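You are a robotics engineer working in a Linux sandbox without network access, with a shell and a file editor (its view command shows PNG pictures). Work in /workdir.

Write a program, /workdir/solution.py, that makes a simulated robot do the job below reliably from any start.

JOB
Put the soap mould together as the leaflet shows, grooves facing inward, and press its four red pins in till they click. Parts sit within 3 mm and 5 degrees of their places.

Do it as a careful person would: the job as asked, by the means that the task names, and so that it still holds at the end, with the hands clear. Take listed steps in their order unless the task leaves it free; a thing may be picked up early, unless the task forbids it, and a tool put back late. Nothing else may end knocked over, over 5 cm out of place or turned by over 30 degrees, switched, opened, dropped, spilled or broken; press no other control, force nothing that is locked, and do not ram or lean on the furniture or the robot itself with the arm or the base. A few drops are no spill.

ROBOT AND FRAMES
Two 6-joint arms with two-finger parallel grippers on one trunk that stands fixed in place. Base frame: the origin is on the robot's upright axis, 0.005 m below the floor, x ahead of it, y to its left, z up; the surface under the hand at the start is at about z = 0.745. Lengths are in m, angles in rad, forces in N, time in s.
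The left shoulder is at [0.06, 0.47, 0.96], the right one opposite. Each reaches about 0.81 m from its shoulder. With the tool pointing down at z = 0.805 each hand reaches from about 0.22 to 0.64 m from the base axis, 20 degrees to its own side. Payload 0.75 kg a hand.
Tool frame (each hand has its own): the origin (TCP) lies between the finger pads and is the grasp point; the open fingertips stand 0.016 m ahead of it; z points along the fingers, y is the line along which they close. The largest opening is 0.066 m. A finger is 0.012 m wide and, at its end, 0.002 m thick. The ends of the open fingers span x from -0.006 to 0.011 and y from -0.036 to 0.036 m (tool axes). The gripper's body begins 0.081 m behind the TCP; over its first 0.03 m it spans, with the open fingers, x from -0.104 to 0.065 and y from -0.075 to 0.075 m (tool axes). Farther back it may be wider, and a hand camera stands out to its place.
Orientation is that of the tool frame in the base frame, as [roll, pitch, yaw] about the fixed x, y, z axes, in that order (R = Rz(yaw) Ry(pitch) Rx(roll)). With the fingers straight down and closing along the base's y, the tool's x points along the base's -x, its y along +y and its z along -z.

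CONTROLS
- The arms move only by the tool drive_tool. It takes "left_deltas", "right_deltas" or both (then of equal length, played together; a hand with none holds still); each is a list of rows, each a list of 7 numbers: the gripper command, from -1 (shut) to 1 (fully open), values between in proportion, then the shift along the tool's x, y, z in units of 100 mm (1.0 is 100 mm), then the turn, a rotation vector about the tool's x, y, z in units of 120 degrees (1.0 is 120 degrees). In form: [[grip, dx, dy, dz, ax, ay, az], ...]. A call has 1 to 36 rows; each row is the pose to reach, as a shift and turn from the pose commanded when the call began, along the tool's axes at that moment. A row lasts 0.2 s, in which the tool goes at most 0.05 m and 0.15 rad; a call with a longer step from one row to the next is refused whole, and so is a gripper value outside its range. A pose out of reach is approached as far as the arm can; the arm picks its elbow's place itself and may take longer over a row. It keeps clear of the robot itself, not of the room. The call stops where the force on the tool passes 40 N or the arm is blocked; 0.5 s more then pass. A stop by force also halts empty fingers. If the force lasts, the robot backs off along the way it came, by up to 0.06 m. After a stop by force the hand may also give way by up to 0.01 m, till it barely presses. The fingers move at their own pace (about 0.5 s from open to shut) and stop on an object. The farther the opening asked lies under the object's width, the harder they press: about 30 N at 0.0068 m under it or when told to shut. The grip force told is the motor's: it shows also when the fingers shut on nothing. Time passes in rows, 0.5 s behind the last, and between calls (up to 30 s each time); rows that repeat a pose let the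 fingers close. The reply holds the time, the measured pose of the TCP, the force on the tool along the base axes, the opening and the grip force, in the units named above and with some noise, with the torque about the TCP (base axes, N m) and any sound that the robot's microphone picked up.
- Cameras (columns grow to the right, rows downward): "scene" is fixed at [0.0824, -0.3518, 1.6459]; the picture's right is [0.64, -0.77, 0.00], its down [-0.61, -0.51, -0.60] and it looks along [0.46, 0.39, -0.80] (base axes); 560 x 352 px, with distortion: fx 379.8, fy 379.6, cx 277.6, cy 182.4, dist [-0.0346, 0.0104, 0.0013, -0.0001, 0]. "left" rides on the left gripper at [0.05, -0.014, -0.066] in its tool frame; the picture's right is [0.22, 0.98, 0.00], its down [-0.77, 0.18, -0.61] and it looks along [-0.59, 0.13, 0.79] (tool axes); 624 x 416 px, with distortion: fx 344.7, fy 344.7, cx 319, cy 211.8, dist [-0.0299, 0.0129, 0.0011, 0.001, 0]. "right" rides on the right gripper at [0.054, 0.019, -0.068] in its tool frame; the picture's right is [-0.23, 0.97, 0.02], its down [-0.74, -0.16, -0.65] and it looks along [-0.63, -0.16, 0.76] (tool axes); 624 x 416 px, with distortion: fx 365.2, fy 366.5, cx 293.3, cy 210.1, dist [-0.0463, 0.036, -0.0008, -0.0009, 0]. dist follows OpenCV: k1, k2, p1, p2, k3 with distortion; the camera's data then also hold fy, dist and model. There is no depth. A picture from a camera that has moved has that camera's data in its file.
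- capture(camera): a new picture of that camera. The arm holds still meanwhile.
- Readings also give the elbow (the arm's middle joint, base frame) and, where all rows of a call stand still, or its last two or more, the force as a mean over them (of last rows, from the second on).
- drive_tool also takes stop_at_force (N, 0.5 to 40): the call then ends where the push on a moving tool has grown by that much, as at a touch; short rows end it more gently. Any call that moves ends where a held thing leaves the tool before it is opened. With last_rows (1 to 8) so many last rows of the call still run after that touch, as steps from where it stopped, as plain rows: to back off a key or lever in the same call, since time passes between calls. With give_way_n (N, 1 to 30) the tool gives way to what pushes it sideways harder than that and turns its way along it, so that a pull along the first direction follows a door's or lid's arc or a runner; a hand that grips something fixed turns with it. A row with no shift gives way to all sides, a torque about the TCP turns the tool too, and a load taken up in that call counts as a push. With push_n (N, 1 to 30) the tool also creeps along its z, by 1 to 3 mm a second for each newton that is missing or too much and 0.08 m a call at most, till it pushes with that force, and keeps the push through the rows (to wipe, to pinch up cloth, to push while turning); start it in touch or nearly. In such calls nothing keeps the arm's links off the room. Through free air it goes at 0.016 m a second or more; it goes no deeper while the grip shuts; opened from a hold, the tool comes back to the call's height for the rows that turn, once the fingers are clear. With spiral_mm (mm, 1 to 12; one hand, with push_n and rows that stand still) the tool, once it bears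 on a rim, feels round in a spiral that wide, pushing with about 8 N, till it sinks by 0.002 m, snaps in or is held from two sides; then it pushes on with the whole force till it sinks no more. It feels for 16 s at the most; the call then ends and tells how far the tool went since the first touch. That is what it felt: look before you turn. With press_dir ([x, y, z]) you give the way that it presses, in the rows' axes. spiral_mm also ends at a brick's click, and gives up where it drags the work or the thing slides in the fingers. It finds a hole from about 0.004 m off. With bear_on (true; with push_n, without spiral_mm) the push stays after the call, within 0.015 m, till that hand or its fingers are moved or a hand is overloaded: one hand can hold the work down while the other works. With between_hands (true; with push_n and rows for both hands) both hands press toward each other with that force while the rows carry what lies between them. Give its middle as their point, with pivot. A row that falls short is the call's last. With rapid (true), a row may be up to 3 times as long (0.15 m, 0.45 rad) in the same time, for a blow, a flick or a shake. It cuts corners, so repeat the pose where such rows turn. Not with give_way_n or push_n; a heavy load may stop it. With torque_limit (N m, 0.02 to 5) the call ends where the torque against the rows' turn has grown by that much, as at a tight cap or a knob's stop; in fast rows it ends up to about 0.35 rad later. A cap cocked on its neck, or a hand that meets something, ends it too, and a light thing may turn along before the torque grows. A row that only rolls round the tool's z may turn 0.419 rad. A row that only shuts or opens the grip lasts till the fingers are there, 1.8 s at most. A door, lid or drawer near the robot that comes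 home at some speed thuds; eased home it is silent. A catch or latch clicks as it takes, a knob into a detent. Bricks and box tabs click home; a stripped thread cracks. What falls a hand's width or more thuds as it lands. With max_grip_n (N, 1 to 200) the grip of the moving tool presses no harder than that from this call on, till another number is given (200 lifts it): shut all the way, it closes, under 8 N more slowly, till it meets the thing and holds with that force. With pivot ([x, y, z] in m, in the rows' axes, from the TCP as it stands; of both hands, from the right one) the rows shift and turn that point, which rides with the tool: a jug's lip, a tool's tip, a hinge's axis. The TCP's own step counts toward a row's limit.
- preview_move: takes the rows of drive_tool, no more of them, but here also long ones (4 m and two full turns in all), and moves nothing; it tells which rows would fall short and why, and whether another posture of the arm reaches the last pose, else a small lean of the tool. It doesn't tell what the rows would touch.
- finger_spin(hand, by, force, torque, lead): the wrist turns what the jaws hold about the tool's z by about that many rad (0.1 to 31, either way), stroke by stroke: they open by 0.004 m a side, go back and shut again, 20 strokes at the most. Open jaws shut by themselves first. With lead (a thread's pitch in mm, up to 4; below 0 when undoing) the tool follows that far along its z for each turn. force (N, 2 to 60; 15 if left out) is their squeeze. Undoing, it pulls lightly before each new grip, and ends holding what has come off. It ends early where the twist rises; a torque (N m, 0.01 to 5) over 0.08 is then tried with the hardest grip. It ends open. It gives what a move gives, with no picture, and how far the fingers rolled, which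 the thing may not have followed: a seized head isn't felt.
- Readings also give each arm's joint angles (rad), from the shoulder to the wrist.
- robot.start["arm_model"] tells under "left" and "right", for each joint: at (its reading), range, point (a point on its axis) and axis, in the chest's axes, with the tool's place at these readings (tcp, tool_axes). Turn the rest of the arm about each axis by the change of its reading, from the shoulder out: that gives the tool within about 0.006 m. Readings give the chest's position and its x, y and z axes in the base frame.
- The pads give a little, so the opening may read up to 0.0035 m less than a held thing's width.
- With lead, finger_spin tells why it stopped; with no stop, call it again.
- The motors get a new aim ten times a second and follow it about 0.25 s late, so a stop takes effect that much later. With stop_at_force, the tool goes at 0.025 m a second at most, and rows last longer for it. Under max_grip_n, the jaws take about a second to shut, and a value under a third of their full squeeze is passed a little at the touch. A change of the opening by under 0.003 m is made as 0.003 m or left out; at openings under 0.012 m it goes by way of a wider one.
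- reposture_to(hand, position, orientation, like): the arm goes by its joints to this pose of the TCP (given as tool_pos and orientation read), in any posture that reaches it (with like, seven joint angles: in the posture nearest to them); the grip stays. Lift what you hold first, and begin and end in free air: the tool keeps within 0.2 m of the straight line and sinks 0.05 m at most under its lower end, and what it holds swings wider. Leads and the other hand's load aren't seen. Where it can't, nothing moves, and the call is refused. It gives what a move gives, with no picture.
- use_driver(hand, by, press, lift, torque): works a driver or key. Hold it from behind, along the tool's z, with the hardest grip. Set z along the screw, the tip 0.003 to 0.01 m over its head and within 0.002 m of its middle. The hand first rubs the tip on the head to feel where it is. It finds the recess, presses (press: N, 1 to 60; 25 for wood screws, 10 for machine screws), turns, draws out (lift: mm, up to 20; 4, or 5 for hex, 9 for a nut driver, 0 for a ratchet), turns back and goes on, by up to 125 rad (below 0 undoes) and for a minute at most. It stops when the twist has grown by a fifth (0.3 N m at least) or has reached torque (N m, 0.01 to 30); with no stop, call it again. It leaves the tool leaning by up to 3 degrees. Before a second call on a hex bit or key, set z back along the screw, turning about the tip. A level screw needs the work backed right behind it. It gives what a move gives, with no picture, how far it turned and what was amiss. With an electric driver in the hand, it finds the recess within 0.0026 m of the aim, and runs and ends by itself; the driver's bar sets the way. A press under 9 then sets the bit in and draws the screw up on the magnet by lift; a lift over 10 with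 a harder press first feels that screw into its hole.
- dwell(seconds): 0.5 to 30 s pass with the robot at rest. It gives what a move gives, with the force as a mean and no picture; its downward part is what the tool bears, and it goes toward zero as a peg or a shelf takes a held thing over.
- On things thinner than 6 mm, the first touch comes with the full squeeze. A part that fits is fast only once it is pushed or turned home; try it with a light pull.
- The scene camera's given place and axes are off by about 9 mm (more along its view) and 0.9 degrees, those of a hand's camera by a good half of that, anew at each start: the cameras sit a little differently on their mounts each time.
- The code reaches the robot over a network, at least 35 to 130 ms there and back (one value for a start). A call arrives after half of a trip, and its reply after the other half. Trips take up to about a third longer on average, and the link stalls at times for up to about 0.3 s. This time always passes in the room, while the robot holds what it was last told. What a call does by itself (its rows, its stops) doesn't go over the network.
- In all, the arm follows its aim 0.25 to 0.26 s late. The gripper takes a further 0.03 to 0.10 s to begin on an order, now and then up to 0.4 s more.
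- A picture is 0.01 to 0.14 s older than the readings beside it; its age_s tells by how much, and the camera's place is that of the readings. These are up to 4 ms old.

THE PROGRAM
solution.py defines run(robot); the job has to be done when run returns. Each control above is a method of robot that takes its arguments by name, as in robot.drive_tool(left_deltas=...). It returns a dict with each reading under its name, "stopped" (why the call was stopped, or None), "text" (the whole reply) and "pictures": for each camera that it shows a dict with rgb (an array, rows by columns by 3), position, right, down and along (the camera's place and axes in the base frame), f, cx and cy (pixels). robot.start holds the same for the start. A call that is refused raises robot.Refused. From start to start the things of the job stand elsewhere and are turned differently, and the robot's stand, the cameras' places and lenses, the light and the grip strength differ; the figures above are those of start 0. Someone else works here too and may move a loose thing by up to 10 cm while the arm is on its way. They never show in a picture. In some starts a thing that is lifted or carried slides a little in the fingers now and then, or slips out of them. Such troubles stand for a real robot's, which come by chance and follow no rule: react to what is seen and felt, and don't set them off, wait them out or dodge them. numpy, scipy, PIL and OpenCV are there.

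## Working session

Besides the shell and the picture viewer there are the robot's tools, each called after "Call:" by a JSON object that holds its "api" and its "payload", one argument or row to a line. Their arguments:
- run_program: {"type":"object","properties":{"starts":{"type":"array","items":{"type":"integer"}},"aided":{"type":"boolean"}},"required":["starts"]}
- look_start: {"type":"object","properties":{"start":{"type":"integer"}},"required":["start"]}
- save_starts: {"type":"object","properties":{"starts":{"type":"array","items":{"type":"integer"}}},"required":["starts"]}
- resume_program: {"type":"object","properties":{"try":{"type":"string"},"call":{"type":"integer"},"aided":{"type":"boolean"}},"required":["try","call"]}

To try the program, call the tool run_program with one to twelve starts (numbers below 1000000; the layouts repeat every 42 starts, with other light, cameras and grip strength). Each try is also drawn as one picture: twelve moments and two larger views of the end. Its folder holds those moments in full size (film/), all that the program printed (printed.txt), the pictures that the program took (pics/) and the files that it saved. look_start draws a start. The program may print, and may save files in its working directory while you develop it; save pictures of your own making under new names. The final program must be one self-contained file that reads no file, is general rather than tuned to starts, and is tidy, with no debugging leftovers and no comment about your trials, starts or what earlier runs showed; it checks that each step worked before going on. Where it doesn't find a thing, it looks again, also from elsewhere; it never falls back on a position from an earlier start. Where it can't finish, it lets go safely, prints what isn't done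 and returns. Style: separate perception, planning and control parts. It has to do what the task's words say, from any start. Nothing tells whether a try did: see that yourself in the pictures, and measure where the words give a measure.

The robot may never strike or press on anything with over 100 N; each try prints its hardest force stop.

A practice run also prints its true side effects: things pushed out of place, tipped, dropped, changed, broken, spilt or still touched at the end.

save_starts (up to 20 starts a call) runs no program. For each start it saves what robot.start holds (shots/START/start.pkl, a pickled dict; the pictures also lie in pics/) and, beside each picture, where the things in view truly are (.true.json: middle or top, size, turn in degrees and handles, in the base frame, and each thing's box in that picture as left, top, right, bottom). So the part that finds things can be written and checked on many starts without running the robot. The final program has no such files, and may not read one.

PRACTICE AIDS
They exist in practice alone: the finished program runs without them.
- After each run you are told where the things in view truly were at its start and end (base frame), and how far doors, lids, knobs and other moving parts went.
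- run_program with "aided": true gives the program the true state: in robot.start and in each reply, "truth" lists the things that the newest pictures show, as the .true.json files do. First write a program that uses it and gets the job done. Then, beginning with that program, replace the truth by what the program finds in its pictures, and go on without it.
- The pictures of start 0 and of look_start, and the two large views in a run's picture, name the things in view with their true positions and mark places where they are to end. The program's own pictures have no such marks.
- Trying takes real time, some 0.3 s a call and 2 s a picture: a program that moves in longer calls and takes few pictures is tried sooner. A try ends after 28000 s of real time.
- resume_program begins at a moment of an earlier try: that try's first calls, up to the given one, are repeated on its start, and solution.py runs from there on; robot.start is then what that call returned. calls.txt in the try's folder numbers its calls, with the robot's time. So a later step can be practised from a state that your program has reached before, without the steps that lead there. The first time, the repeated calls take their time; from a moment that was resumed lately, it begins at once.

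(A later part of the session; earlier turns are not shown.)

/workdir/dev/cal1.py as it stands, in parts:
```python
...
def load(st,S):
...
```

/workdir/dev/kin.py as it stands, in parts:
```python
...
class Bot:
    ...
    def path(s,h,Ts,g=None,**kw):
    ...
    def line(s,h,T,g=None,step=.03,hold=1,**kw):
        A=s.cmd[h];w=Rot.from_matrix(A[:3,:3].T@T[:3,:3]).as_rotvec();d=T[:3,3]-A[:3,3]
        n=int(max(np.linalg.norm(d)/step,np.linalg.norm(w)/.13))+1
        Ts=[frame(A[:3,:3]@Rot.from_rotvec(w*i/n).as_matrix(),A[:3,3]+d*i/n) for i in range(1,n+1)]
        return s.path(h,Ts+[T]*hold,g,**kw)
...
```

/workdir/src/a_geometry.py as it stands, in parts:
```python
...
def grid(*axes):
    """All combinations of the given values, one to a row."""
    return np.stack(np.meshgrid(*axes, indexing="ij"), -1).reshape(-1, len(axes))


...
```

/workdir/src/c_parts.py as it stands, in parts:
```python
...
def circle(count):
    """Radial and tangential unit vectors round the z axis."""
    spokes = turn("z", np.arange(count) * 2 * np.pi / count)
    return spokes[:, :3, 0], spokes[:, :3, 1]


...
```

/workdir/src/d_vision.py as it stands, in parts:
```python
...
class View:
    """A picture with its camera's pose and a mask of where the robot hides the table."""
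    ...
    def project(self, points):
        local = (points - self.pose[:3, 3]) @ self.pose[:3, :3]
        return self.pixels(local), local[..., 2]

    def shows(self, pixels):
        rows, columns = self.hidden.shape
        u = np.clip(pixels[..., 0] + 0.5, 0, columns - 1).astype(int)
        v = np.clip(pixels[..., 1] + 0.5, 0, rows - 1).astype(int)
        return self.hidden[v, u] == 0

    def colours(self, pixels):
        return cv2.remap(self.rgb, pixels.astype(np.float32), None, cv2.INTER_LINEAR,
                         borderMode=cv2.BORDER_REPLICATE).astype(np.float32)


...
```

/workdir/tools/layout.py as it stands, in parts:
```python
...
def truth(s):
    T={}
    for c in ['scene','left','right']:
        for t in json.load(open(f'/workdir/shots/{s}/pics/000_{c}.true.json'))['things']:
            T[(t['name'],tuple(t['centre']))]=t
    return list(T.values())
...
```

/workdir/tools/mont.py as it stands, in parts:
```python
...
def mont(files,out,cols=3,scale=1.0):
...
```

View /workdir/start0/pics/000_scene.png

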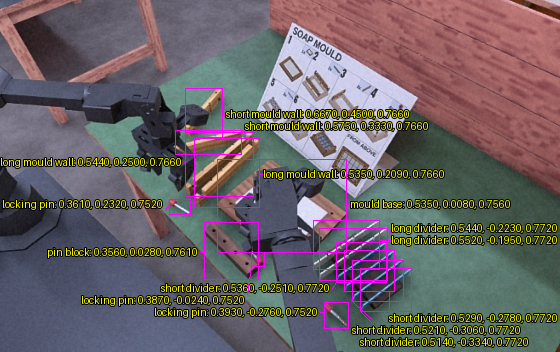

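```bash
cd /workdir; cat dev/kin.py solution.py dev/t_mask.py; cat tools/layout.py tools/sheet.py tools/mont.py
```

```text
import numpy as np, pickle, time
from scipy.spatial.transform import Rotation as Rot
SH={'left':np.array([.06,.47,.96]),'right':np.array([.06,-.47,.96])}
UP=np.hypot(.3,.05955);BEND=np.arctan2(.05955,.3);FORE=.3;TOOL=.1998
LO=np.array([-3.054,-1.815,.035,-3.054,-1.832,-3.054]);HI=np.array([3.054,1.221,3.106,3.054,2.199,3.054])
def rz(a):c,s=np.cos(a),np.sin(a);return np.array([[c,-s,0],[s,c,0],[0,0,1.]])
def ry(a):c,s=np.cos(a),np.sin(a);return np.array([[c,0,s],[0,1.,0],[-s,0,c]])
def rx(a):c,s=np.cos(a),np.sin(a);return np.array([[1.,0,0],[0,c,-s],[0,s,c]])
def frame(R=np.eye(3),p=(0,0,0)):
    T=np.eye(4);T[:3,:3]=R;T[:3,3]=p;return T
def inv(T):return frame(T[:3,:3].T,-T[:3,:3].T@T[:3,3])
def fk(h,q):
    R=rz(q[0])@ry(q[1]);p=SH[h]+R@[.05955,0,.3]
    R=R@ry(q[2]);p=p+R[:,2]*FORE
    R=R@rz(q[3])@ry(q[4])@rz(q[5])
    return frame(R,p+R[:,2]*TOOL)
def ik(h,T):
    w=T[:3,3]-T[:3,2]*TOOL-SH[h];d=np.linalg.norm(w)
    if d>=UP+FORE:return None
    a=np.arctan2(w[1],w[0]);e=np.arccos((d*d-UP*UP-FORE*FORE)/(2*UP*FORE))
    b=np.arctan2(np.hypot(w[0],w[1]),w[2])-np.arctan2(FORE*np.sin(e),UP+FORE*np.cos(e))
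    M=(rz(a)@ry(b+e)).T@T[:3,:3]
    return np.array([a,b-BEND,e+BEND,np.arctan2(M[1,2],M[0,2]),np.arccos(np.clip(M[2,2],-1,1)),np.arctan2(M[2,1],-M[2,0])])
def ok(q,m=.06):return q is not None and (q>LO+m).all() and (q<HI-m).all() and q[2]>.55 and q[4]>.3 and abs(q[3])<1.6
def rpose(r,h):return frame(Rot.from_euler('xyz',r[h+'_orientation']).as_matrix(),r[h+'_tool_pos'])
def campose(p):
    R=np.array([p['right'],p['down'],p['along']]).T;u,_,v=np.linalg.svd(R);return frame(u@v,p['position'])
def tool(p,head,tilt,up=True):
    R=rz(head)@ry(np.pi-tilt)
    return frame(R@rz(np.pi) if up else R,p)
class Bot:
    def __init__(s,robot):
        s.robot=robot;s.r=robot.start;s.cmd={h:rpose(s.r,h) for h in SH};s.g={h:1. for h in SH};s.log=[];s.shots=[]
        s.eye={h:inv(s.cmd[h])@campose(robot.capture(camera=h)['pictures'][h]) for h in SH}
    def path(s,h,Ts,g=None,**kw):
        if g is not None:s.g[h]=g
        for k in range(0,len(Ts),36):
            I=inv(s.cmd[h]);rows=[]
            for T in Ts[k:k+36]:
                D=I@T;rows.append([float(x) for x in(s.g[h],*(D[:3,3]/.1),*(Rot.from_matrix(D[:3,:3]).as_rotvec()/np.radians(120)))])
            t=time.time();s.r=s.robot.drive_tool(**{h+'_deltas':rows},**kw);s.cmd[h]=T
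            s.log.append(dict(h=h,cmd=T,Ts=Ts[k:k+36],r=s.r,kw=kw,dt=time.time()-t))
            ex=[l for l in s.r['text'].split('\n') if not l.startswith(('time','left_','right_','chest')) and 'joints allow' not in l]
            if ex or s.r['stopped']:print('NOTE',len(s.log),s.r['stopped'],ex)
        return s.r
    def line(s,h,T,g=None,step=.03,hold=1,**kw):
        A=s.cmd[h];w=Rot.from_matrix(A[:3,:3].T@T[:3,:3]).as_rotvec();d=T[:3,3]-A[:3,3]
        n=int(max(np.linalg.norm(d)/step,np.linalg.norm(w)/.13))+1
        Ts=[frame(A[:3,:3]@Rot.from_rotvec(w*i/n).as_matrix(),A[:3,3]+d*i/n) for i in range(1,n+1)]
        return s.path(h,Ts+[T]*hold,g,**kw)
    def joint(s,h,q,g=None,hold=1,zmin=.84):
        q0=ik(h,s.cmd[h]);u=np.linspace(0,1,300)
        for lift in np.arange(0,1,.05):
            Ts=[fk(h,q0+(q-q0)*t-np.array([0,1,0,0,0,0])*lift*np.sin(np.pi*t)) for t in u]
            if min(T[2,3] for T in Ts)>=min(zmin,Ts[0][2,3],Ts[-1][2,3])-1e-4:break
        out=[];A=Ts[0]
        for T in Ts[1:]:
            if np.linalg.norm(T[:3,3]-A[:3,3])>.04 or np.trace(A[:3,:3].T@T[:3,:3])<1+2*np.cos(.12):out.append(T);A=T
        return s.path(h,out+[Ts[-1]]*(1+hold),g)
    def snap(s,c,tag=''):
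        r=s.robot.capture(camera=c)
        s.shots.append(dict(cam=c,pic=r['pictures'][c],r={k:v for k,v in s.r.items() if k!='pictures'},truth=r.get('truth'),cmd=dict(s.cmd),tag=tag,g=dict(s.g)))
    def save(s):pickle.dump(dict(log=s.log,shots=s.shots,eye=s.eye),open('log.pkl','wb'))
    def view(s,h,eye,at,spin):
        z=np.array(at)-eye;z/=np.linalg.norm(z);x=np.cross([1,0.01,0],z);x/=np.linalg.norm(x)
        return frame(np.array([x,np.cross(z,x),z]).T@rz(spin)@rx(-.25),eye)@inv(s.eye[h])
BODY=np.array([[x,y,z,1] for x,y,z in[(0,.04,.02),(0,-.04,.02),(-.11,.03,-.09),(-.11,-.03,-.09),(.07,.075,-.06),(.07,-.075,-.06),(-.12,0,-.13)]])
import sys;sys.path[:0]=['/workdir/dev','/workdir/tools']
from kin import *
def run(robot):
    b=Bot(robot)
    try:go(robot,b)
    finally:b.save()
def jr(r,h):
    a=np.array(r[h+'_joint angles'])[[0,1,3,4,5,6]];return a*([-1,1,1,-1,1,-1] if h=='left' else 1)
def go(robot,b):
    np.set_printoptions(linewidth=220,suppress=True,precision=1)
    h='left'
    b.joint(h,ik(h,tool([.38,.17,.90],0,0,False)))
    best=[]
    for sp in np.arange(0,6.28,.1):
        q=ik('right',b.view('right',np.array([.38,-.15,1.0]),np.array([.38,.17,1.0]),sp))
        if q is not None and abs(q[3])<2 and q[4]>.3:best.append((abs(q[5]+q[3])+.1*abs(q[3]),tuple(q)))
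    q=np.array(min(best)[1]);print(q);b.joint('right',q,hold=2)
    for hd in(0,np.pi/2,0,-np.pi/2,-np.pi):
        for g in (1,-1):
            b.joint(h,ik(h,tool([.38,.17,.87],hd,0,False)),hold=4,g=g);b.snap('right','grip')
    b.snap('scene')
    h="right";b.joint(h,ik(h,tool([.4,-.47,.98],0,0,False)),g=-1)
    for tilt,up,x in((.6,True,.6),(1.25,False,.70)):
        b.joint(h,ik(h,tool([x,-.56,.9],.3 if up else -.14,tilt,up)))
        b.line(h,frame(p=[0,0,-.06])@b.cmd[h])
        for k in range(16):
            b.line(h,frame(p=[0,0,-.008])@b.cmd[h],hold=0);r=b.r
            print(round(b.cmd[h][2,3],3),r["right_tool_pos"],r["right_ft_force"],r["right_wrist_torque"],(jr(r,h)-ik(h,b.cmd[h]))*1e3)
            if r['stopped'] or abs(r["right_ft_force"][2])>20:break
        b.snap('scene');b.snap('left')
        b.line(h,frame(p=[0,0,.15])@b.cmd[h])
import sys,pickle,glob;sys.path[:0]=['/workdir/dev','/workdir/tools']
import cal3,kin
from mont import mont
exec(''.join(open(f).read() for f in sorted(glob.glob('/workdir/src/[a-d]_*.py'))))
ims=[]
for st in(0,12):
  L=pickle.load(open(f'/workdir/runs/004_start{st}/log.pkl','rb'))
  for h in SIDES:
    p=cal3.fitkin([v for v in cal3.D[st][2] if v.h==h],lambda v:{k:x for k,x in cal3.fb('base')(v).items() if k[0]!='g'},(1.5e-4,5e-4))[0]
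    a=Arm(h,L['eye'][h]);a.set_errors(np.array([p[k] for k in'o0 o1 o2 o3 o4 o5 bp0 bp1 bp2 br0 br1 ep0 ep1 ep2 er0 er1 er2'.split()]))
    S=[s for s in L['shots'] if s['tag']=='fingers' and s['cam']==h]
    for s in(S[5],S[2],S[3]):
        a.joints=kin.ik(h,kin.rpose(s['r'],h));a.opening=s['r'][h+'_opening'];v=View(s['pic'],[a],a)
        im=v.rgb[:,:,::-1].copy();cv2.drawContours(im,cv2.findContours(v.hidden,cv2.RETR_LIST,1)[0],-1,(0,255,255));ims.append(im)
        for u in v.project(apply(a.tool(),finger_points(a.opening,np.array([.016,0])).reshape(-1,3)))[0]:cv2.circle(im,(int(u[0]),int(u[1])),2,(0,0,255),-1)
mont(ims[:9],'/workdir/tmp/m.png',3,.8)
for st in cal3.D:
    G,items,V=cal3.D[st];z=[i.T[2,3] for i in items if 'base' in i.name][0]
    print([(round((i.T[2,3]-z)*1e3/i.scale,1),round(np.degrees(i.T[2,1]),1)) for i in items if i.name.endswith('divider')])
import json,pickle,cv2,numpy as np,sys
sys.path.insert(0,'/workdir/tools')
from mont import mont
def truth(s):
    T={}
    for c in ['scene','left','right']:
        for t in json.load(open(f'/workdir/shots/{s}/pics/000_{c}.true.json'))['things']:
            T[(t['name'],tuple(t['centre']))]=t
    return list(T.values())
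if __name__=='__main__':
  ims=[]
  for s in range(20):
    im=np.full((290,480,3),255,np.uint8)
    P=lambda x,y:(int((0.62-y)*420*16),int((0.82-x)*420*16))
    for sy in(.47,-.47): cv2.circle(im,P(.06,sy),int(.6*420*16),(200,200,200),1,16,4)
    T=truth(s)
    for t in T:
        c=np.array(t['centre'][:2]);a=np.radians(t['yaw']);u=np.array([np.cos(a),np.sin(a)]);v=np.array([-u[1],u[0]])
        if 'pin' in t['name'] and 'block' not in t['name']:
            cv2.circle(im,P(*c),5*16,(0,0,255),-1,16,4);continue
        q=[P(*(c+i*u*t['size'][0]/2+j*v*t['size'][1]/2)) for i,j in((1,1),(1,-1),(-1,-1),(-1,1))]
        cv2.polylines(im,[np.array(q)],True,(0,0,0),1,16,4)
        if 'wall' in t['name']: cv2.line(im,P(*c),P(*(c+v*.02)),(255,0,0),1,16,4)
    cv2.putText(im,str(s),(5,20),0,.7,(0,0,0));cv2.rectangle(im,(0,0),(479,289),(0,0,0))
    ims.append(im)
    b=[t for t in T if t['name']=='mould base']; w=[t for t in T if t['name']=='long mould wall'][0]
    d=pickle.load(open(f'/workdir/shots/{s}/start.pkl','rb'))
    from scipy.spatial.transform import Rotation as Rot
    o=''
    for h in('left','right'):
        R=Rot.from_euler('xyz',d[h+'_orientation']).as_matrix();p=d['pictures'][h]
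        o+=f" {h[0]} {np.round(R.T@(p['position']-d[h+'_tool_pos']),3)} {np.round(R.T@p['along'],2)}"
    print(s,len(T),[(t['centre'],t['yaw']) for t in b],w['size'][0],w['foot_top_z'][0],[t['tilt'] for t in T if t['tilt']],o)
  mont(ims,'/workdir/tmp/m.png',4)
import sys,pickle,cv2,numpy as np
from mont import mont
L=pickle.load(open(sys.argv[1]+'/log.pkl','rb'))
tags=sys.argv[2].split(',')
ims=[]
for i,s in enumerate(L['shots']):
    if s['tag'] in tags or str(i) in tags:
        im=s['pic']['rgb'][:,:,::-1].copy();cv2.putText(im,str(i),(5,30),0,1,(0,255,255),2);ims.append(im)
mont(ims,'/workdir/tmp/m.png',int(sys.argv[3]),float(sys.argv[4]))
import sys,cv2,numpy as np
def mont(files,out,cols=3,scale=1.0):
    ims=[cv2.imread(f) if isinstance(f,str) else f for f in files]
    ims=[cv2.resize(i,None,fx=scale,fy=scale,interpolation=cv2.INTER_AREA if scale<1 else cv2.INTER_CUBIC) for i in ims]
    h=max(i.shape[0] for i in ims);w=max(i.shape[1] for i in ims)
    rows=(len(ims)+cols-1)//cols
    M=np.zeros((rows*h,cols*w,3),np.uint8)
    for k,i in enumerate(ims):
        M[(k//cols)*h:(k//cols)*h+i.shape[0],(k%cols)*w:(k%cols)*w+i.shape[1]]=i
    cv2.imwrite(out,M)
if __name__=='__main__':
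    mont(sys.argv[4:],sys.argv[1],int(sys.argv[2]),float(sys.argv[3]))
```

```bash
cd /workdir; cat dev/cal2.py dev/cal3.py; ls tmp shots/0 shots/0/pics; cat shots/0/pics/*scene*.true.json | head -c 3000
```

```text
import sys;sys.path[:0]=['/workdir/dev','/workdir/tools']
from cal1 import *
def chain(h,q):
    R=rz(q[0]);A=[np.array([0,0,1.]),R[:,1],R[:,1]];R=R@ry(q[1]);e=SH[h]+R@[.05955,0,.3];R=R@ry(q[2]);w=e+R[:,2]*FORE
    A.append(R[:,2]);R=R@rz(q[3]);A.append(R[:,1]);R=R@ry(q[4])@rz(q[5]);A.append(R[:,2])
    return np.array(A),np.array([SH[h],SH[h],e,w,w,w]),R
def basis(h,q,c):
    A,P,R=chain(h,q);J=np.c_[np.cross(A,c-P),A];B={}
    for i in range(6):B[f'o{i}']=(J[i],.03)
    for i in range(3):
        B[f'ep{i}']=(np.r_[R[:,i],0,0,0],.005);B[f'er{i}']=(np.r_[0,0,0,R[:,i]],.01)
    ms=[(.8,(P[1]+P[2]*2)/3,1),(.75,(P[2]+P[3])/2,2),(1.,P[3]+R@[-.01,0,.09],5)]
    tau=np.array([sum(A[i]@np.cross(p-P[i],[0,0,-9.81*m]) for m,p,k in ms if k>=i) for i in range(6)])
    for i in range(1,5):B[f'g{i}']=(J[i]*tau[i],.03)
    return B,J,tau,A,P,R
def fitkin(V,fb,floor=(3e-4,1e-3)):
    Bs=[fb(v) for v in V];names=list(Bs[0]);sg=np.array([Bs[0][n][1] for n in names]);X=[np.array([b[n][0] for n in names]).T for b in Bs]
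    Y=[diff(v.T,v.read) for v in V];F=np.diag([floor[0]**2]*3+[floor[1]**2]*3)
    W=[np.linalg.inv(np.linalg.inv(v.H*.1+np.eye(6))+F)*(v.q>.45) for v in V];w=np.ones(len(V))
    for _ in range(15):
        H=np.diag(sg**-2.)+sum(k*x.T@a@x for k,x,a in zip(w,X,W));p=np.linalg.solve(H,sum(k*x.T@a@y for k,x,a,y in zip(w,X,W,Y)))
        E=[y-x@p for x,y in zip(X,Y)];c=np.array([e@a@e for e,a in zip(E,W)]);w=1/(1+c/(3*np.median(c[c>0])))
    return dict(zip(names,p)),[x@p for x in X],np.array(E),c,np.sqrt(np.diag(np.linalg.inv(H)))
def bundle(V,items,G,keys,R,sigs):
    S=shapes(G)
    for it in items:it.shape=S[it.name]
    dS=[shapes({**G,k:G[k]+.01},S) for k in keys];dP={n:np.stack([(d[n].P-S[n].P)/.01 for d in dS],-1) for n in S}
    V=[v for v in V if v.q>.4];Ms=[matches(v,items,R) for v in V];ni=len(items);ng=len(keys);n=ng+6*ni+6*len(V)
    for sig in sigs:
        H=np.zeros((n,n));b=np.zeros(n);H[range(ng),range(ng)]=1
        for i,it in enumerate(items):
            k=ng+6*i+np.arange(6);w=np.array([3e-4,3e-4,3e-4 if 'divider' in it.name[1:] else 1e-6]+([.03,.03] if 'divider' in it.name[1:] else[1e-5,1e-5])+[.005])**-2.
            H[k,k]+=w;b[k]-=w*diff(it.T,it.T0)
        for j,(v,M) in enumerate(zip(V,Ms)):
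            kc=ng+6*ni+6*j+np.arange(6);H[kc,kc]+=np.array([.005]*3+[.02]*3)**-2.
            for m in M:
                r,w,Ji,Jc,_=m.rows(sig);w=w/sig**2;Jg=np.einsum('nc,nck->nk',m.g@m.it.T[:3,:3]*m.it.scale,dP[m.it.name][m.k])
                J=np.c_[Jg,Ji,Jc];k=np.r_[np.arange(ng),ng+6*items.index(m.it)+np.arange(6),kc]
                H[np.ix_(k,k)]+=J.T@(J*w[:,None]);b[k]-=J.T@(w*r)
        x=np.linalg.solve(H,b)
        for k,d in zip(keys,x):G[k]+=d
        for nme in S:S[nme].P=S[nme].P+dP[nme]@x[:ng]
        for i,it in enumerate(items):it.T=nudge(it.T,x[ng+6*i:][:6])
        for j,v in enumerate(V):v.T=nudge(v.T,x[ng+6*ni+6*j:][:6])
    S=shapes(G)
    for it in items:it.shape=S[it.name]
if __name__=='__main__':
  for st in sys.argv[1:]:
    G=dict(G0);L,items,V=load(st,shapes(G))
    for it in items:it.T0=it.T.copy()
    for v in V:
        v.qj=ik(v.h,rpose(v.s['r'],v.h));coarse(v,items,45);fitcam(v,items,v.read)
    keys=[k for k in G if k not in('lc','rp','rz','L')]
    for rep in range(4):
        for h in SH:
            W=[v for v in V if v.h==h];p,pred,E,c,_=fitkin(W,lambda v:basis(h,v.qj,v.read[:3,3])[0],(1e-3,4e-3))
            for v,d in zip(W,pred):
                T0=nudge(v.read,d);fitcam(v,items,T0,sp=.004,sr=.02);keep=(v.q,v.T,v.H,v.n)
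                if rep<3:
                    v.T=T0;coarse(v,items,24,.03);fitcam(v,items,T0,sp=.004,sr=.02)
                    if keep[0]>v.q:v.q,v.T,v.H,v.n=keep
        if rep<3:bundle(V,items,G,keys,6 if rep<2 else 3,(2.5,2,1.5,1,1) if rep<2 else(1,.8,.8,.8))
    print(st,'scale',items[0].scale,'q',np.round(np.percentile([v.q for v in V],[0,5,25,50,100]),2));print({k:round(float(x),2) for k,x in G.items()})
    for v in V:v.M=None
    pickle.dump((G,items,V),open(f'/workdir/tmp/cal{st}.pkl','wb'))
import sys;sys.path[:0]=['/workdir/dev','/workdir/tools']
from cal2 import *
np.set_printoptions(linewidth=200,suppress=True,precision=2)
D={st:pickle.load(open(f'/workdir/tmp/cal{st}.pkl','rb')) for st in(0,2,12)}
for st in D:
    L=pickle.load(open(f'/workdir/runs/004_start{st}/log.pkl','rb'))['log']
    for v in D[st][2]:
        l=[l for l in L if l['r']['time']==v.s['r']['time']][0];Q=np.array([ik(v.h,T) for T in l['Ts']])
        v.dir=np.array([np.sign(([d for d in (Q[-1]-Q[::-1])[:,i] if abs(d)>.03]+[0])[0]) for i in range(6)]);v.qc=Q[-1]
def fb(opts):
    def f(v):
        c=v.read[:3,3];B,J,tau,A,P,R=basis(v.h,v.qj,c);q=v.qj
        if 'base' in opts:
            for i in range(3):
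                e=np.eye(3)[i];B[f'bp{i}']=(np.r_[e,0,0,0],.003)
                if i<2:B[f'br{i}']=(np.r_[np.cross(e,c-P[0]),e],.01)
        if 'gear' in opts:
            for i in range(6):B[f'k{i}']=(J[i]*(q[i]-[0,.5,1.2,0,1.4,0][i]),.01)
        if 'ecc' in opts:
            for i in range(6):B[f's{i}']=(J[i]*np.sin(q[i]),.01);B[f'c{i}']=(J[i]*np.cos(q[i]),.01)
        if 'dir' in opts:
            for i in range(6):B[f'd{i}']=(J[i]*v.dir[i],.01)
        if 'sgn' in opts:
            for i in(3,4,5):B[f'b{i}']=(J[i]*np.tanh(tau[i]/[.05,.05,.01][i-3]),.02)
            B['g5']=(J[5]*tau[5],.1)
        if 'len' in opts:
            B['l1']=(np.r_[P[2]-P[1],0,0,0],.01);B['l2']=(np.r_[P[3]-P[2],0,0,0],.01)
        return B
    return f
if __name__=='__main__':
  for opts in['','base','gear','ecc','dir','sgn','len','sgn dir','sgn dir base','sgn dir ecc','sgn dir len','sgn dir base ecc len gear']:
    out=[]
    for st in D:
        for h in SH:
            V=[v for v in D[st][2] if v.h==h];p,pred,E,c,sd=fitkin(V,fb(opts))
            out.append(f'{np.median(np.linalg.norm(E[:,:3],axis=1))*1e3:.2f}mm {np.degrees(np.median(np.linalg.norm(E[:,3:],axis=1))):.2f}d')
            if opts=='sgn dir':print('   ',st,h,' '.join(f'{k}={x*1e3:.1f}' for k,x in p.items()))
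    print(opts.ljust(28),' | '.join(out))
shots/0:
pics
start.pkl

shots/0/pics:
000_left.json
000_left.png
000_left.true.json
000_right.json
000_right.png
000_right.true.json
000_scene.json
000_scene.png
000_scene.true.json

tmp:
cal0.pkl
cal12.pkl
cal2.pkl
m.png
m2.png
{"time_s": 0.0, "things": [{"name": "long mould wall", "centre": [0.535, 0.209, 0.766], "size": [0.27, 0.015, 0.042], "yaw": 4.0, "tilt": 0, "foot_top_z": [0.745, 0.787], "box": [194, 138, 259, 207]}, {"name": "short mould wall", "centre": [0.575, 0.333, 0.766], "size": [0.207, 0.015, 0.042], "yaw": -30.0, "tilt": 0, "foot_top_z": [0.745, 0.787], "box": [175, 130, 241, 154]}, {"name": "long mould wall", "centre": [0.544, 0.25, 0.766], "size": [0.27, 0.015, 0.042], "yaw": 1.0, "tilt": 0, "foot_top_z": [0.745, 0.787], "box": [185, 132, 253, 196]}, {"name": "short mould wall", "centre": [0.667, 0.45, 0.766], "size": [0.207, 0.015, 0.042], "yaw": -165.0, "tilt": 0, "foot_top_z": [0.745, 0.787], "box": [185, 88, 222, 137]}, {"name": "long divider", "centre": [0.552, -0.195, 0.772], "size": [0.219, 0.003, 0.037], "yaw": 165.0, "tilt": 0, "foot_top_z": [0.754, 0.791], "box": [313, 220, 379, 269]}, {"name": "long divider", "centre": [0.544, -0.223, 0.772], "size": [0.219, 0.003, 0.037], "yaw": 165.0, "tilt": 0, "foot_top_z": [0.754, 0.791], "box": [319, 228, 387, 280]}, {"name": "short divider", "centre": [0.536, -0.251, 0.772], "size": [0.155, 0.003, 0.037], "yaw": 165.0, "tilt": 0, "foot_top_z": [0.754, 0.791], "box": [336, 242, 386, 282]}, {"name": "short divider", "centre": [0.529, -0.278, 0.772], "size": [0.155, 0.003, 0.037], "yaw": 165.0, "tilt": 0, "foot_top_z": [0.754, 0.791], "box": [344, 250, 394, 291]}, {"name": "short divider", "centre": [0.521, -0.306, 0.772], "size": [0.155, 0.003, 0.037], "yaw":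 165.0, "tilt": 0, "foot_top_z": [0.754, 0.791], "box": [352, 260, 403, 301]}, {"name": "short divider", "centre": [0.514, -0.334, 0.772], "size": [0.155, 0.003, 0.037], "yaw": 165.0, "tilt": 0, "foot_top_z": [0.754, 0.791], "box": [360, 268, 411, 311]}, {"name": "locking pin", "centre": [0.361, 0.232, 0.752], "size": [0.019, 0.019, 0.07], "yaw": -144.0, "tilt": 84, "foot_top_z": [0.737, 0.767], "box": [169, 199, 190, 214]}, {"name": "locking pin", "centre": [0.392, -0.185, 0.752], "size": [0.019, 0.019, 0.07], "yaw": 157.0, "tilt": 84, "foot_top_z": [0.737, 0.767]}, {"name": "locking pin", "centre": [0.387, -0.024, 0.752], "size": [0.019, 0.019, 0.07], "yaw": 135.0, "tilt": 84, "foot_top_z": [0.737, 0.767], "box": [251, 252, 264, 266]}, {"name": "locking pin", "centre": [0.393, -0.276, 0.752], "size": [0.019, 0.019, 0.07], "yaw": -155.0, "tilt": 84, "foot_top_z": [0.737, 0.767], "box": [324, 302, 348, 328]}, {"name": "pin block", "centre": [0.356, 0.028, 0.761], "size": [0.173, 0.035, 0.033], "yaw": -96.0, "tilt": 0, "foot_top_z": [0.745, 0.778], "box": [204, 222, 258, 279]}, {"name": "mould base", "centre": [0.535, 0.008, 0.756], "size": [0.288, 0.223, 0.022], "yaw": -92.0, "tilt": 0, "foot_top_z": [0.745, 0.767], "box": [217, 159, 346, 252]}]}
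```

```bash
cd /workdir; export OPENBLAS_NUM_THREADS=1; python tools/layout.py | cut -c1-110; cp tmp/m.png tmp/layouts.png; cd tools; python sheet.py ../runs/004_start0 0,8,20,40,75,80,85,90,95 3 0.7
```

```text
0 16 [([0.535, 0.008, 0.756], -92.0)] 0.27 0.745 [84, 84, 84, 84]  l [ 0.05  -0.014 -0.064] [-0.59  0.13  0.79
1 16 [] 0.265 0.738 [84, 84, 84, 84]  l [ 0.043 -0.017 -0.06 ] [-0.56  0.08  0.83] r [ 0.054  0.016 -0.068] [-
2 16 [([0.459, 0.083, 0.758], -76.0)] 0.276 0.747 [84, 84, 84, 84]  l [ 0.046 -0.018 -0.066] [-0.53  0.19  0.8
3 16 [] 0.273 0.745 [84, 84, 84, 84]  l [ 0.055 -0.013 -0.068] [-0.54  0.14  0.83] r [ 0.048  0.02  -0.068] [-
4 16 [] 0.265 0.744 [84, 84, 84, 84]  l [ 0.053 -0.014 -0.064] [-0.56  0.2   0.8 ] r [ 0.049  0.017 -0.064] [-
5 16 [] 0.277 0.742 [84, 84, 84, 84]  l [ 0.049 -0.013 -0.063] [-0.53  0.14  0.84] r [ 0.047  0.015 -0.067] [-
6 16 [([0.41, -0.059, 0.743], -101.0)] 0.266 0.733 [84, 84, 84, 84, 90]  l [ 0.051 -0.013 -0.063] [-0.55  0.21
7 16 [] 0.277 0.748 [84, 84, 84, 84]  l [ 0.05  -0.01  -0.066] [-0.64  0.12  0.76] r [ 0.048  0.01  -0.067] [-
8 16 [([0.461, 0.075, 0.748], -89.0)] 0.263 0.737 [84, 84, 84]  l [ 0.049 -0.018 -0.063] [-0.55  0.16  0.82] r
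9 16 [([0.534, -0.02, 0.76], -100.0)] 0.263 0.749 [84, 84, 84, 84]  l [ 0.055 -0.013 -0.066] [-0.57  0.2   0.8
10 16 [] 0.273 0.75 [84, 84, 84, 84]  l [ 0.049 -0.02  -0.068] [-0.55  0.11  0.83] r [ 0.045  0.014 -0.065] [-
11 16 [([0.544, 0.019, 0.751], -92.0)] 0.268 0.74 [84, 84, 84, 84]  l [ 0.053 -0.021 -0.063] [-0.53  0.15  0.8
12 16 [([0.428, -0.024, 0.75], -103.0)] 0.263 0.739 [84, 84, 84, 84]  l [ 0.057 -0.016 -0.067] [-0.52  0.13  0
13 16 [([0.535, -0.006, 0.751], -101.0)] 0.28 0.74 [84, 84, 84, 84]  l [ 0.054 -0.02  -0.067] [-0.62  0.1   0.
14 16 [([0.52, 0.099, 0.752], -88.0)] 0.273 0.741 [84, 84, 84, 84]  l [ 0.047 -0.016 -0.066] [-0.52  0.2   0.8
15 16 [] 0.265 0.737 [84, 84, 84, 84, 90]  l [ 0.048 -0.019 -0.063] [-0.51  0.15  0.85] r [ 0.045  0.012 -0.06
16 16 [([0.502, 0.026, 0.758], -81.0)] 0.268 0.747 [45, 84, 84, 84]  l [ 0.053 -0.019 -0.065] [-0.5   0.16  0.
17 16 [([0.459, 0.015, 0.742], -80.0)] 0.267 0.731 [84, 84, 84, 84]  l [ 0.055 -0.011 -0.065] [-0.57  0.18  0.
18 16 [([0.524, 0.062, 0.75], -81.0)] 0.276 0.738 [84, 84, 84, 84, 90]  l [ 0.052 -0.011 -0.063] [-0.55  0.13 
19 16 [([0.479, -0.011, 0.747], -84.0)] 0.267 0.736 [84, 84, 84, 84]  l [ 0.053 -0.016 -0.063] [-0.52  0.12  0
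```

View /workdir/tmp/layouts.png

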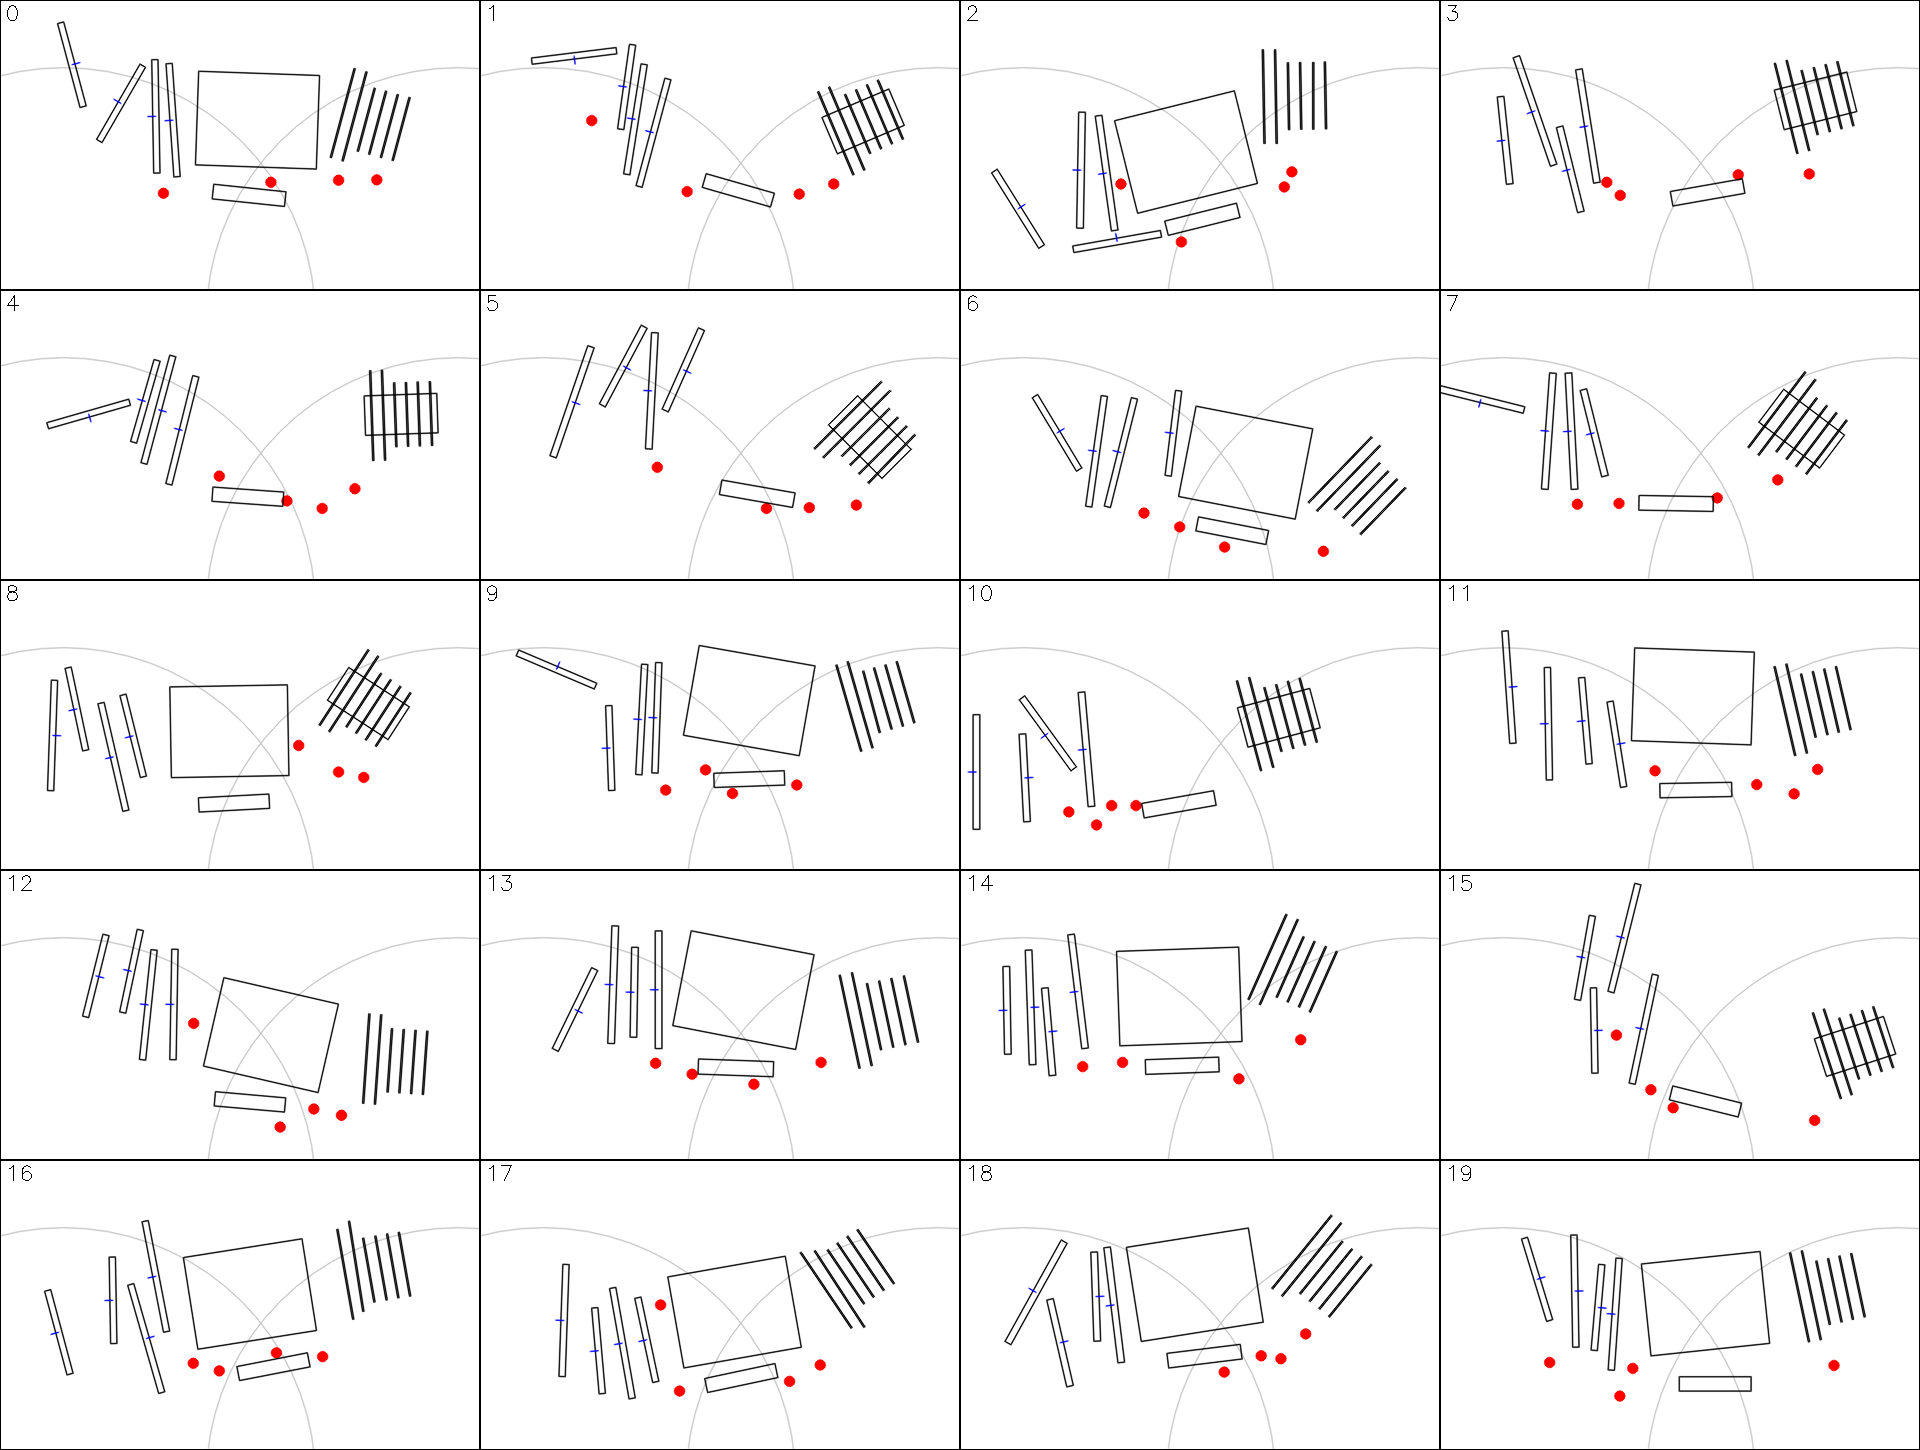

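View /workdir/tmp/m.png

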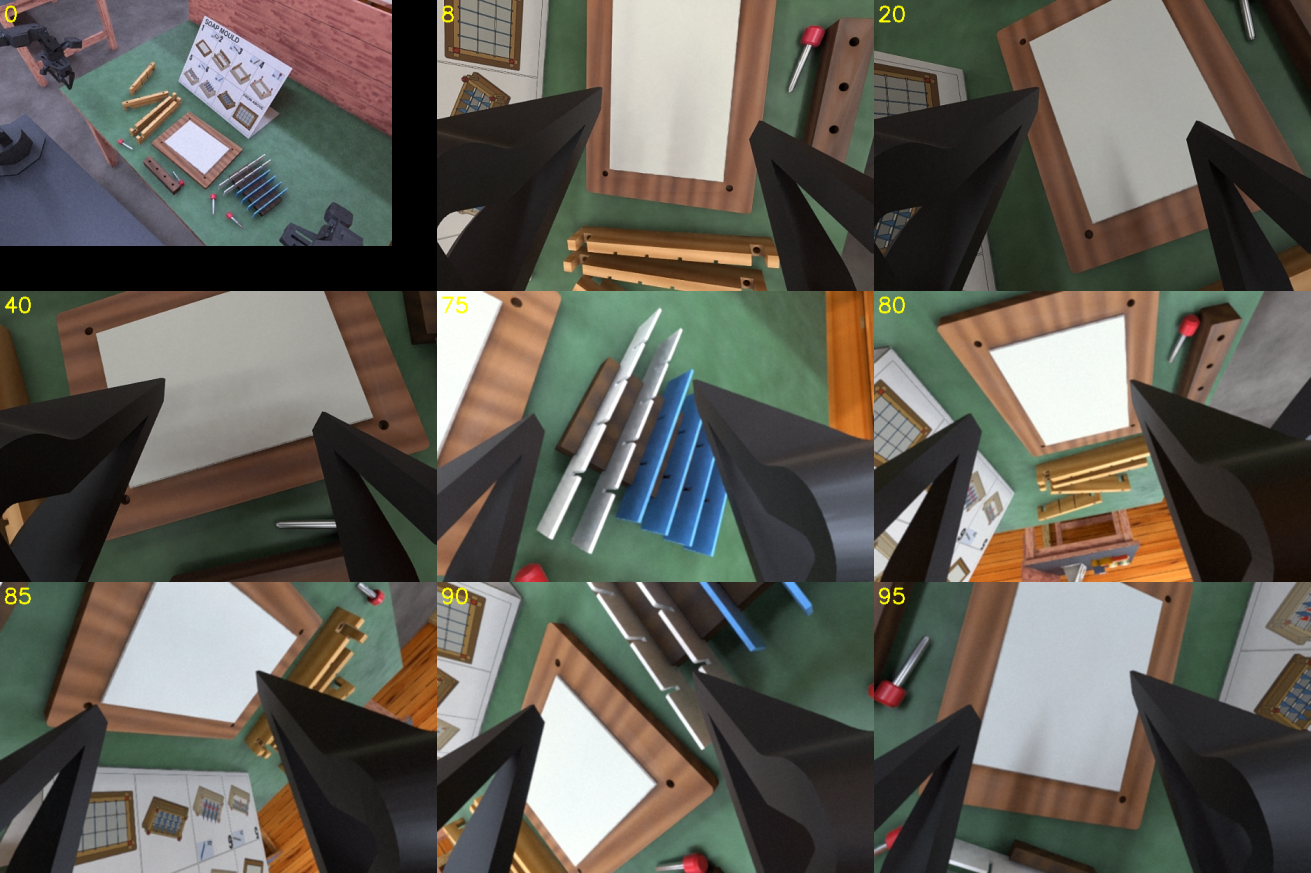

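```bash
cd /workdir; export OPENBLAS_NUM_THREADS=1; cat > dev/t_ortho.py <<'E'
import sys,pickle,glob;sys.path[:0]=['/workdir/dev','/workdir/tools']
from mont import mont
exec(''.join(open(f).read() for f in sorted(glob.glob('/workdir/src/[a-d]_*.py'))))
from layout import truth
ims=[]
for s in range(20):
    d=pickle.load(open(f'/workdir/shots/{s}/start.pkl','rb'));v=View(d['pictures']['scene'],[])
    z=[t for t in truth(s) if t['name']=='long mould wall'][0]['foot_top_z'][0]
    xs=np.arange(1.05,.1,-.004);ys=np.arange(.75,-.75,-.004)
    P=grid(xs,ys,[z]).reshape(len(xs),len(ys),3);px=v.project(P)[0]
    im=(v.colours(px)*v.shows(px)[...,None])[:,:,::-1].astype(np.uint8).copy()
    for x in(.6,.7,.8):cv2.line(im,(0,int((1.05-x)/.004)),(20,int((1.05-x)/.004)),(0,255,255));cv2.circle(im,(187,int((1.05-x)/.004)),2,(0,0,255),-1)
    cv2.putText(im,str(s),(5,20),0,.7,(0,255,255),2);ims.append(im)
mont(ims,'/workdir/tmp/m.png',5)
E
python dev/t_ortho.py
```

```text
(no output)
```

View /workdir/tmp/m.png

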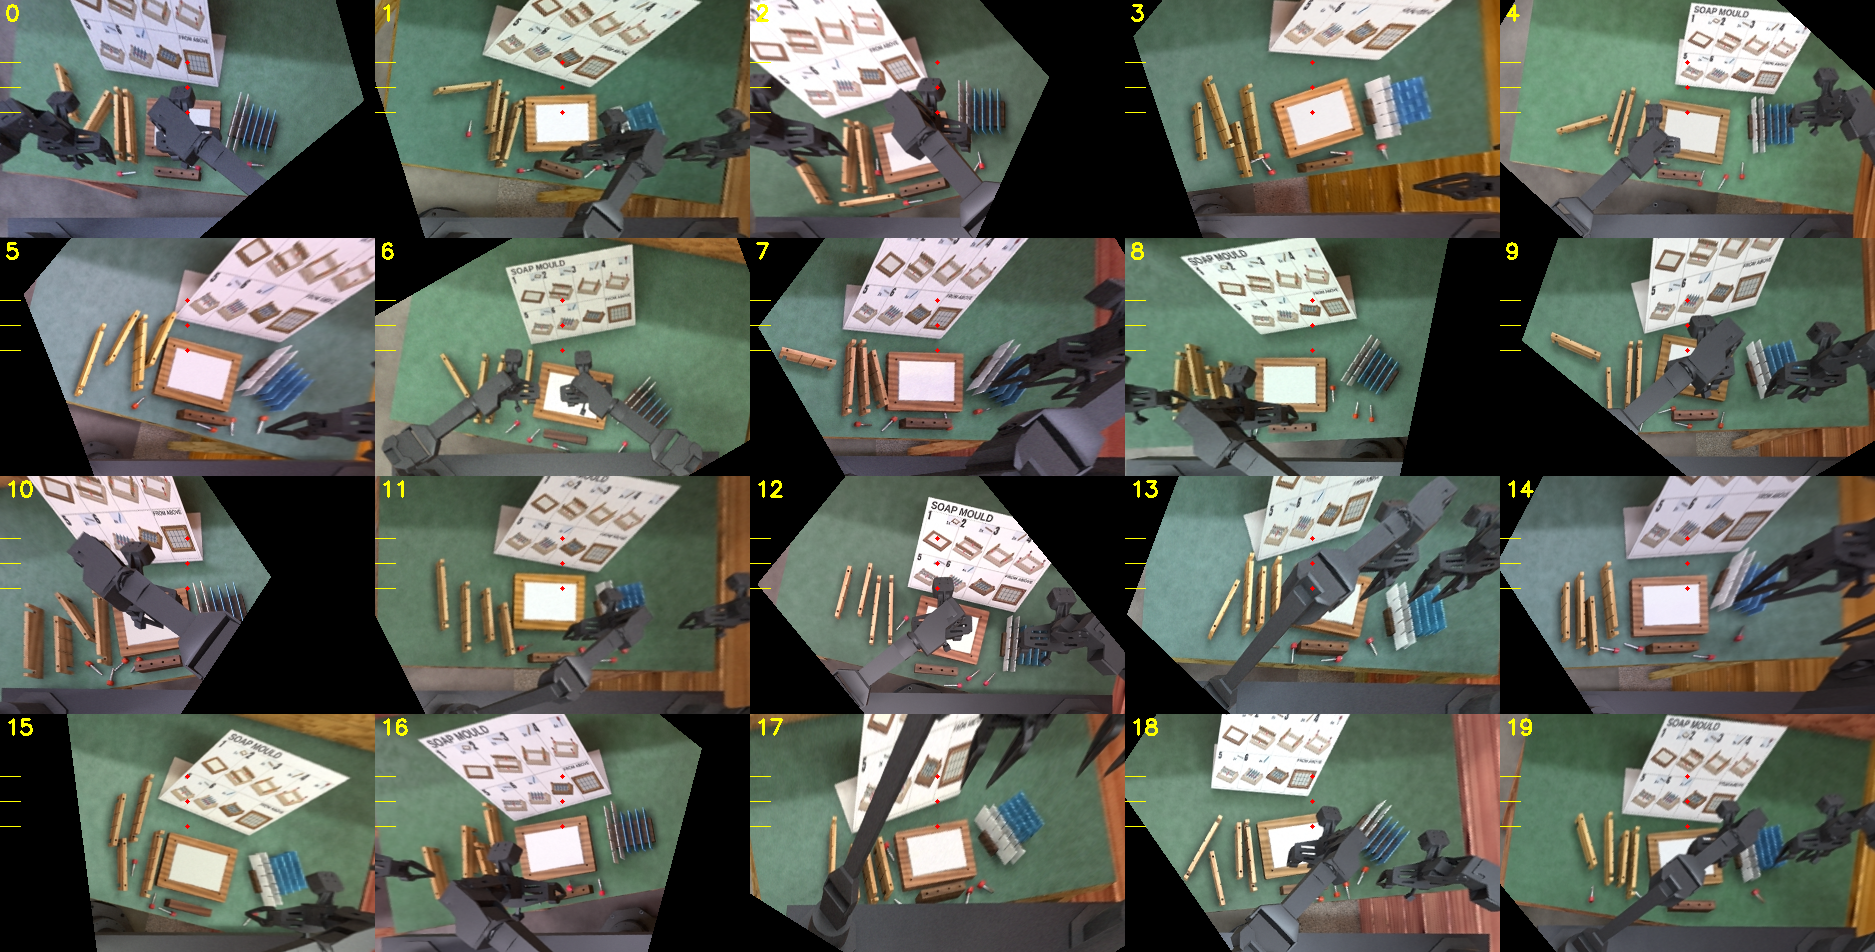

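```bash
cd /workdir; df -h /workdir /tmp; du -sh runs/*; ls runs/004_start0 runs/004_start0/pics | head -20; ls runs/004_start0/pics | wc -l; head -8 runs/004_start0/calls.txt | cut -c1-200; python - <<'E'
import pickle,cv2,numpy as np
L=pickle.load(open('runs/004_start0/log.pkl','rb'));print(len(L['shots']))
print(L['log'][3]['r']['text'])
print(L['log'][3]['r'].keys())
import glob
f=sorted(glob.glob('runs/004_start0/pics/*.png'));print(len(f),f[-1]);print(np.abs(cv2.imread(f[-1])[:,:,::-1].astype(int)-L['shots'][-1]['pic']['rgb']).max())
E
```

```text
Filesystem      Size  Used Avail Use% Mounted on
/dev/vda        252G  2.3G   79G   3% /
/dev/vda        252G  2.3G   79G   3% /
1.1M	runs/002_start1
18M	runs/003_start0
142M	runs/004_start0
140M	runs/004_start12
135M	runs/004_start2
28M	runs/005_start0
93M	runs/006_start0
6.5M	runs/007_start0
7.1M	runs/008_start0
24M	runs/009_start0
runs/004_start0:
calls.txt
film
film.png
log.pkl
pics
printed.txt
solution.py

runs/004_start0/pics:
000_left.json
000_left.png
000_right.json
000_right.png
000_scene.json
000_scene.png
001_left.json
001_left.png
002_right.json
002_right.png
256
1 0.1 s capture
2 0.1 s capture
3 2.7 s drive_tool
4 5.3 s drive_tool
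5 5.4 s capture
6 9.4 s drive_tool
7 9.5 s capture
8 12.5 s drive_tool
123
time: 12.5
left_tool_pos: [0.5564, 0.1377, 0.8953]
left_orientation: [2.437, -0.422, -0.241]
left_ft_force: [9.3, -3.0, -2.5]
left_mean force: [9.1, -3.35, -2.99]
left_wrist_torque: [0.07, -0.01, -0.15]
left_opening: 0.066
left_gripper_force: 0.0
left_joint angles: [0.389, 0.665, 0.0, 1.337, 0.911, 0.85, 2.606]
left_elbow: [0.2747, 0.3819, 1.159]
right_tool_pos: [0.3305, -0.4687, 0.98]
right_orientation: [3.128, -0.005, 3.14]
right_ft_force: [5.9, 1.0, 0.9]
right_mean force: [5.87, 0.76, 1.2]
right_wrist_torque: [-0.07, 0.06, -0.08]
right_opening: 0.066
right_gripper_force: 0.1
right_joint angles: [-0.005, -0.248, 0.0, 2.11, 0.014, 1.286, -0.01]
right_elbow: [0.0439, -0.4697, 1.2651]
left joints allow a turn about the tool's z of: [5.585, -0.349]
chest position: [-0.0001, 0.0001, 0.9601]
chest axes: [[1.0, 0.0, 0.0], [0.0, 1.0, 0.0], [0.0, 0.0, 1.0]]
dict_keys(['stopped', 'text', 'time', 'left_tool_pos', 'left_orientation', 'left_ft_force', 'left_mean force', 'left_wrist_torque', 'left_opening', 'left_gripper_force', 'left_joint angles', 'left_elbow', 'right_tool_pos', 'right_orientation', 'right_ft_force', 'right_mean force', 'right_wrist_torque', 'right_opening', 'right_gripper_force', 'right_joint angles', 'right_elbow', "left joints allow a turn about the tool's z of", 'chest position', 'chest axes', 'truth', 'pictures'])
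128 runs/004_start0/pics/288_right.png
0
```

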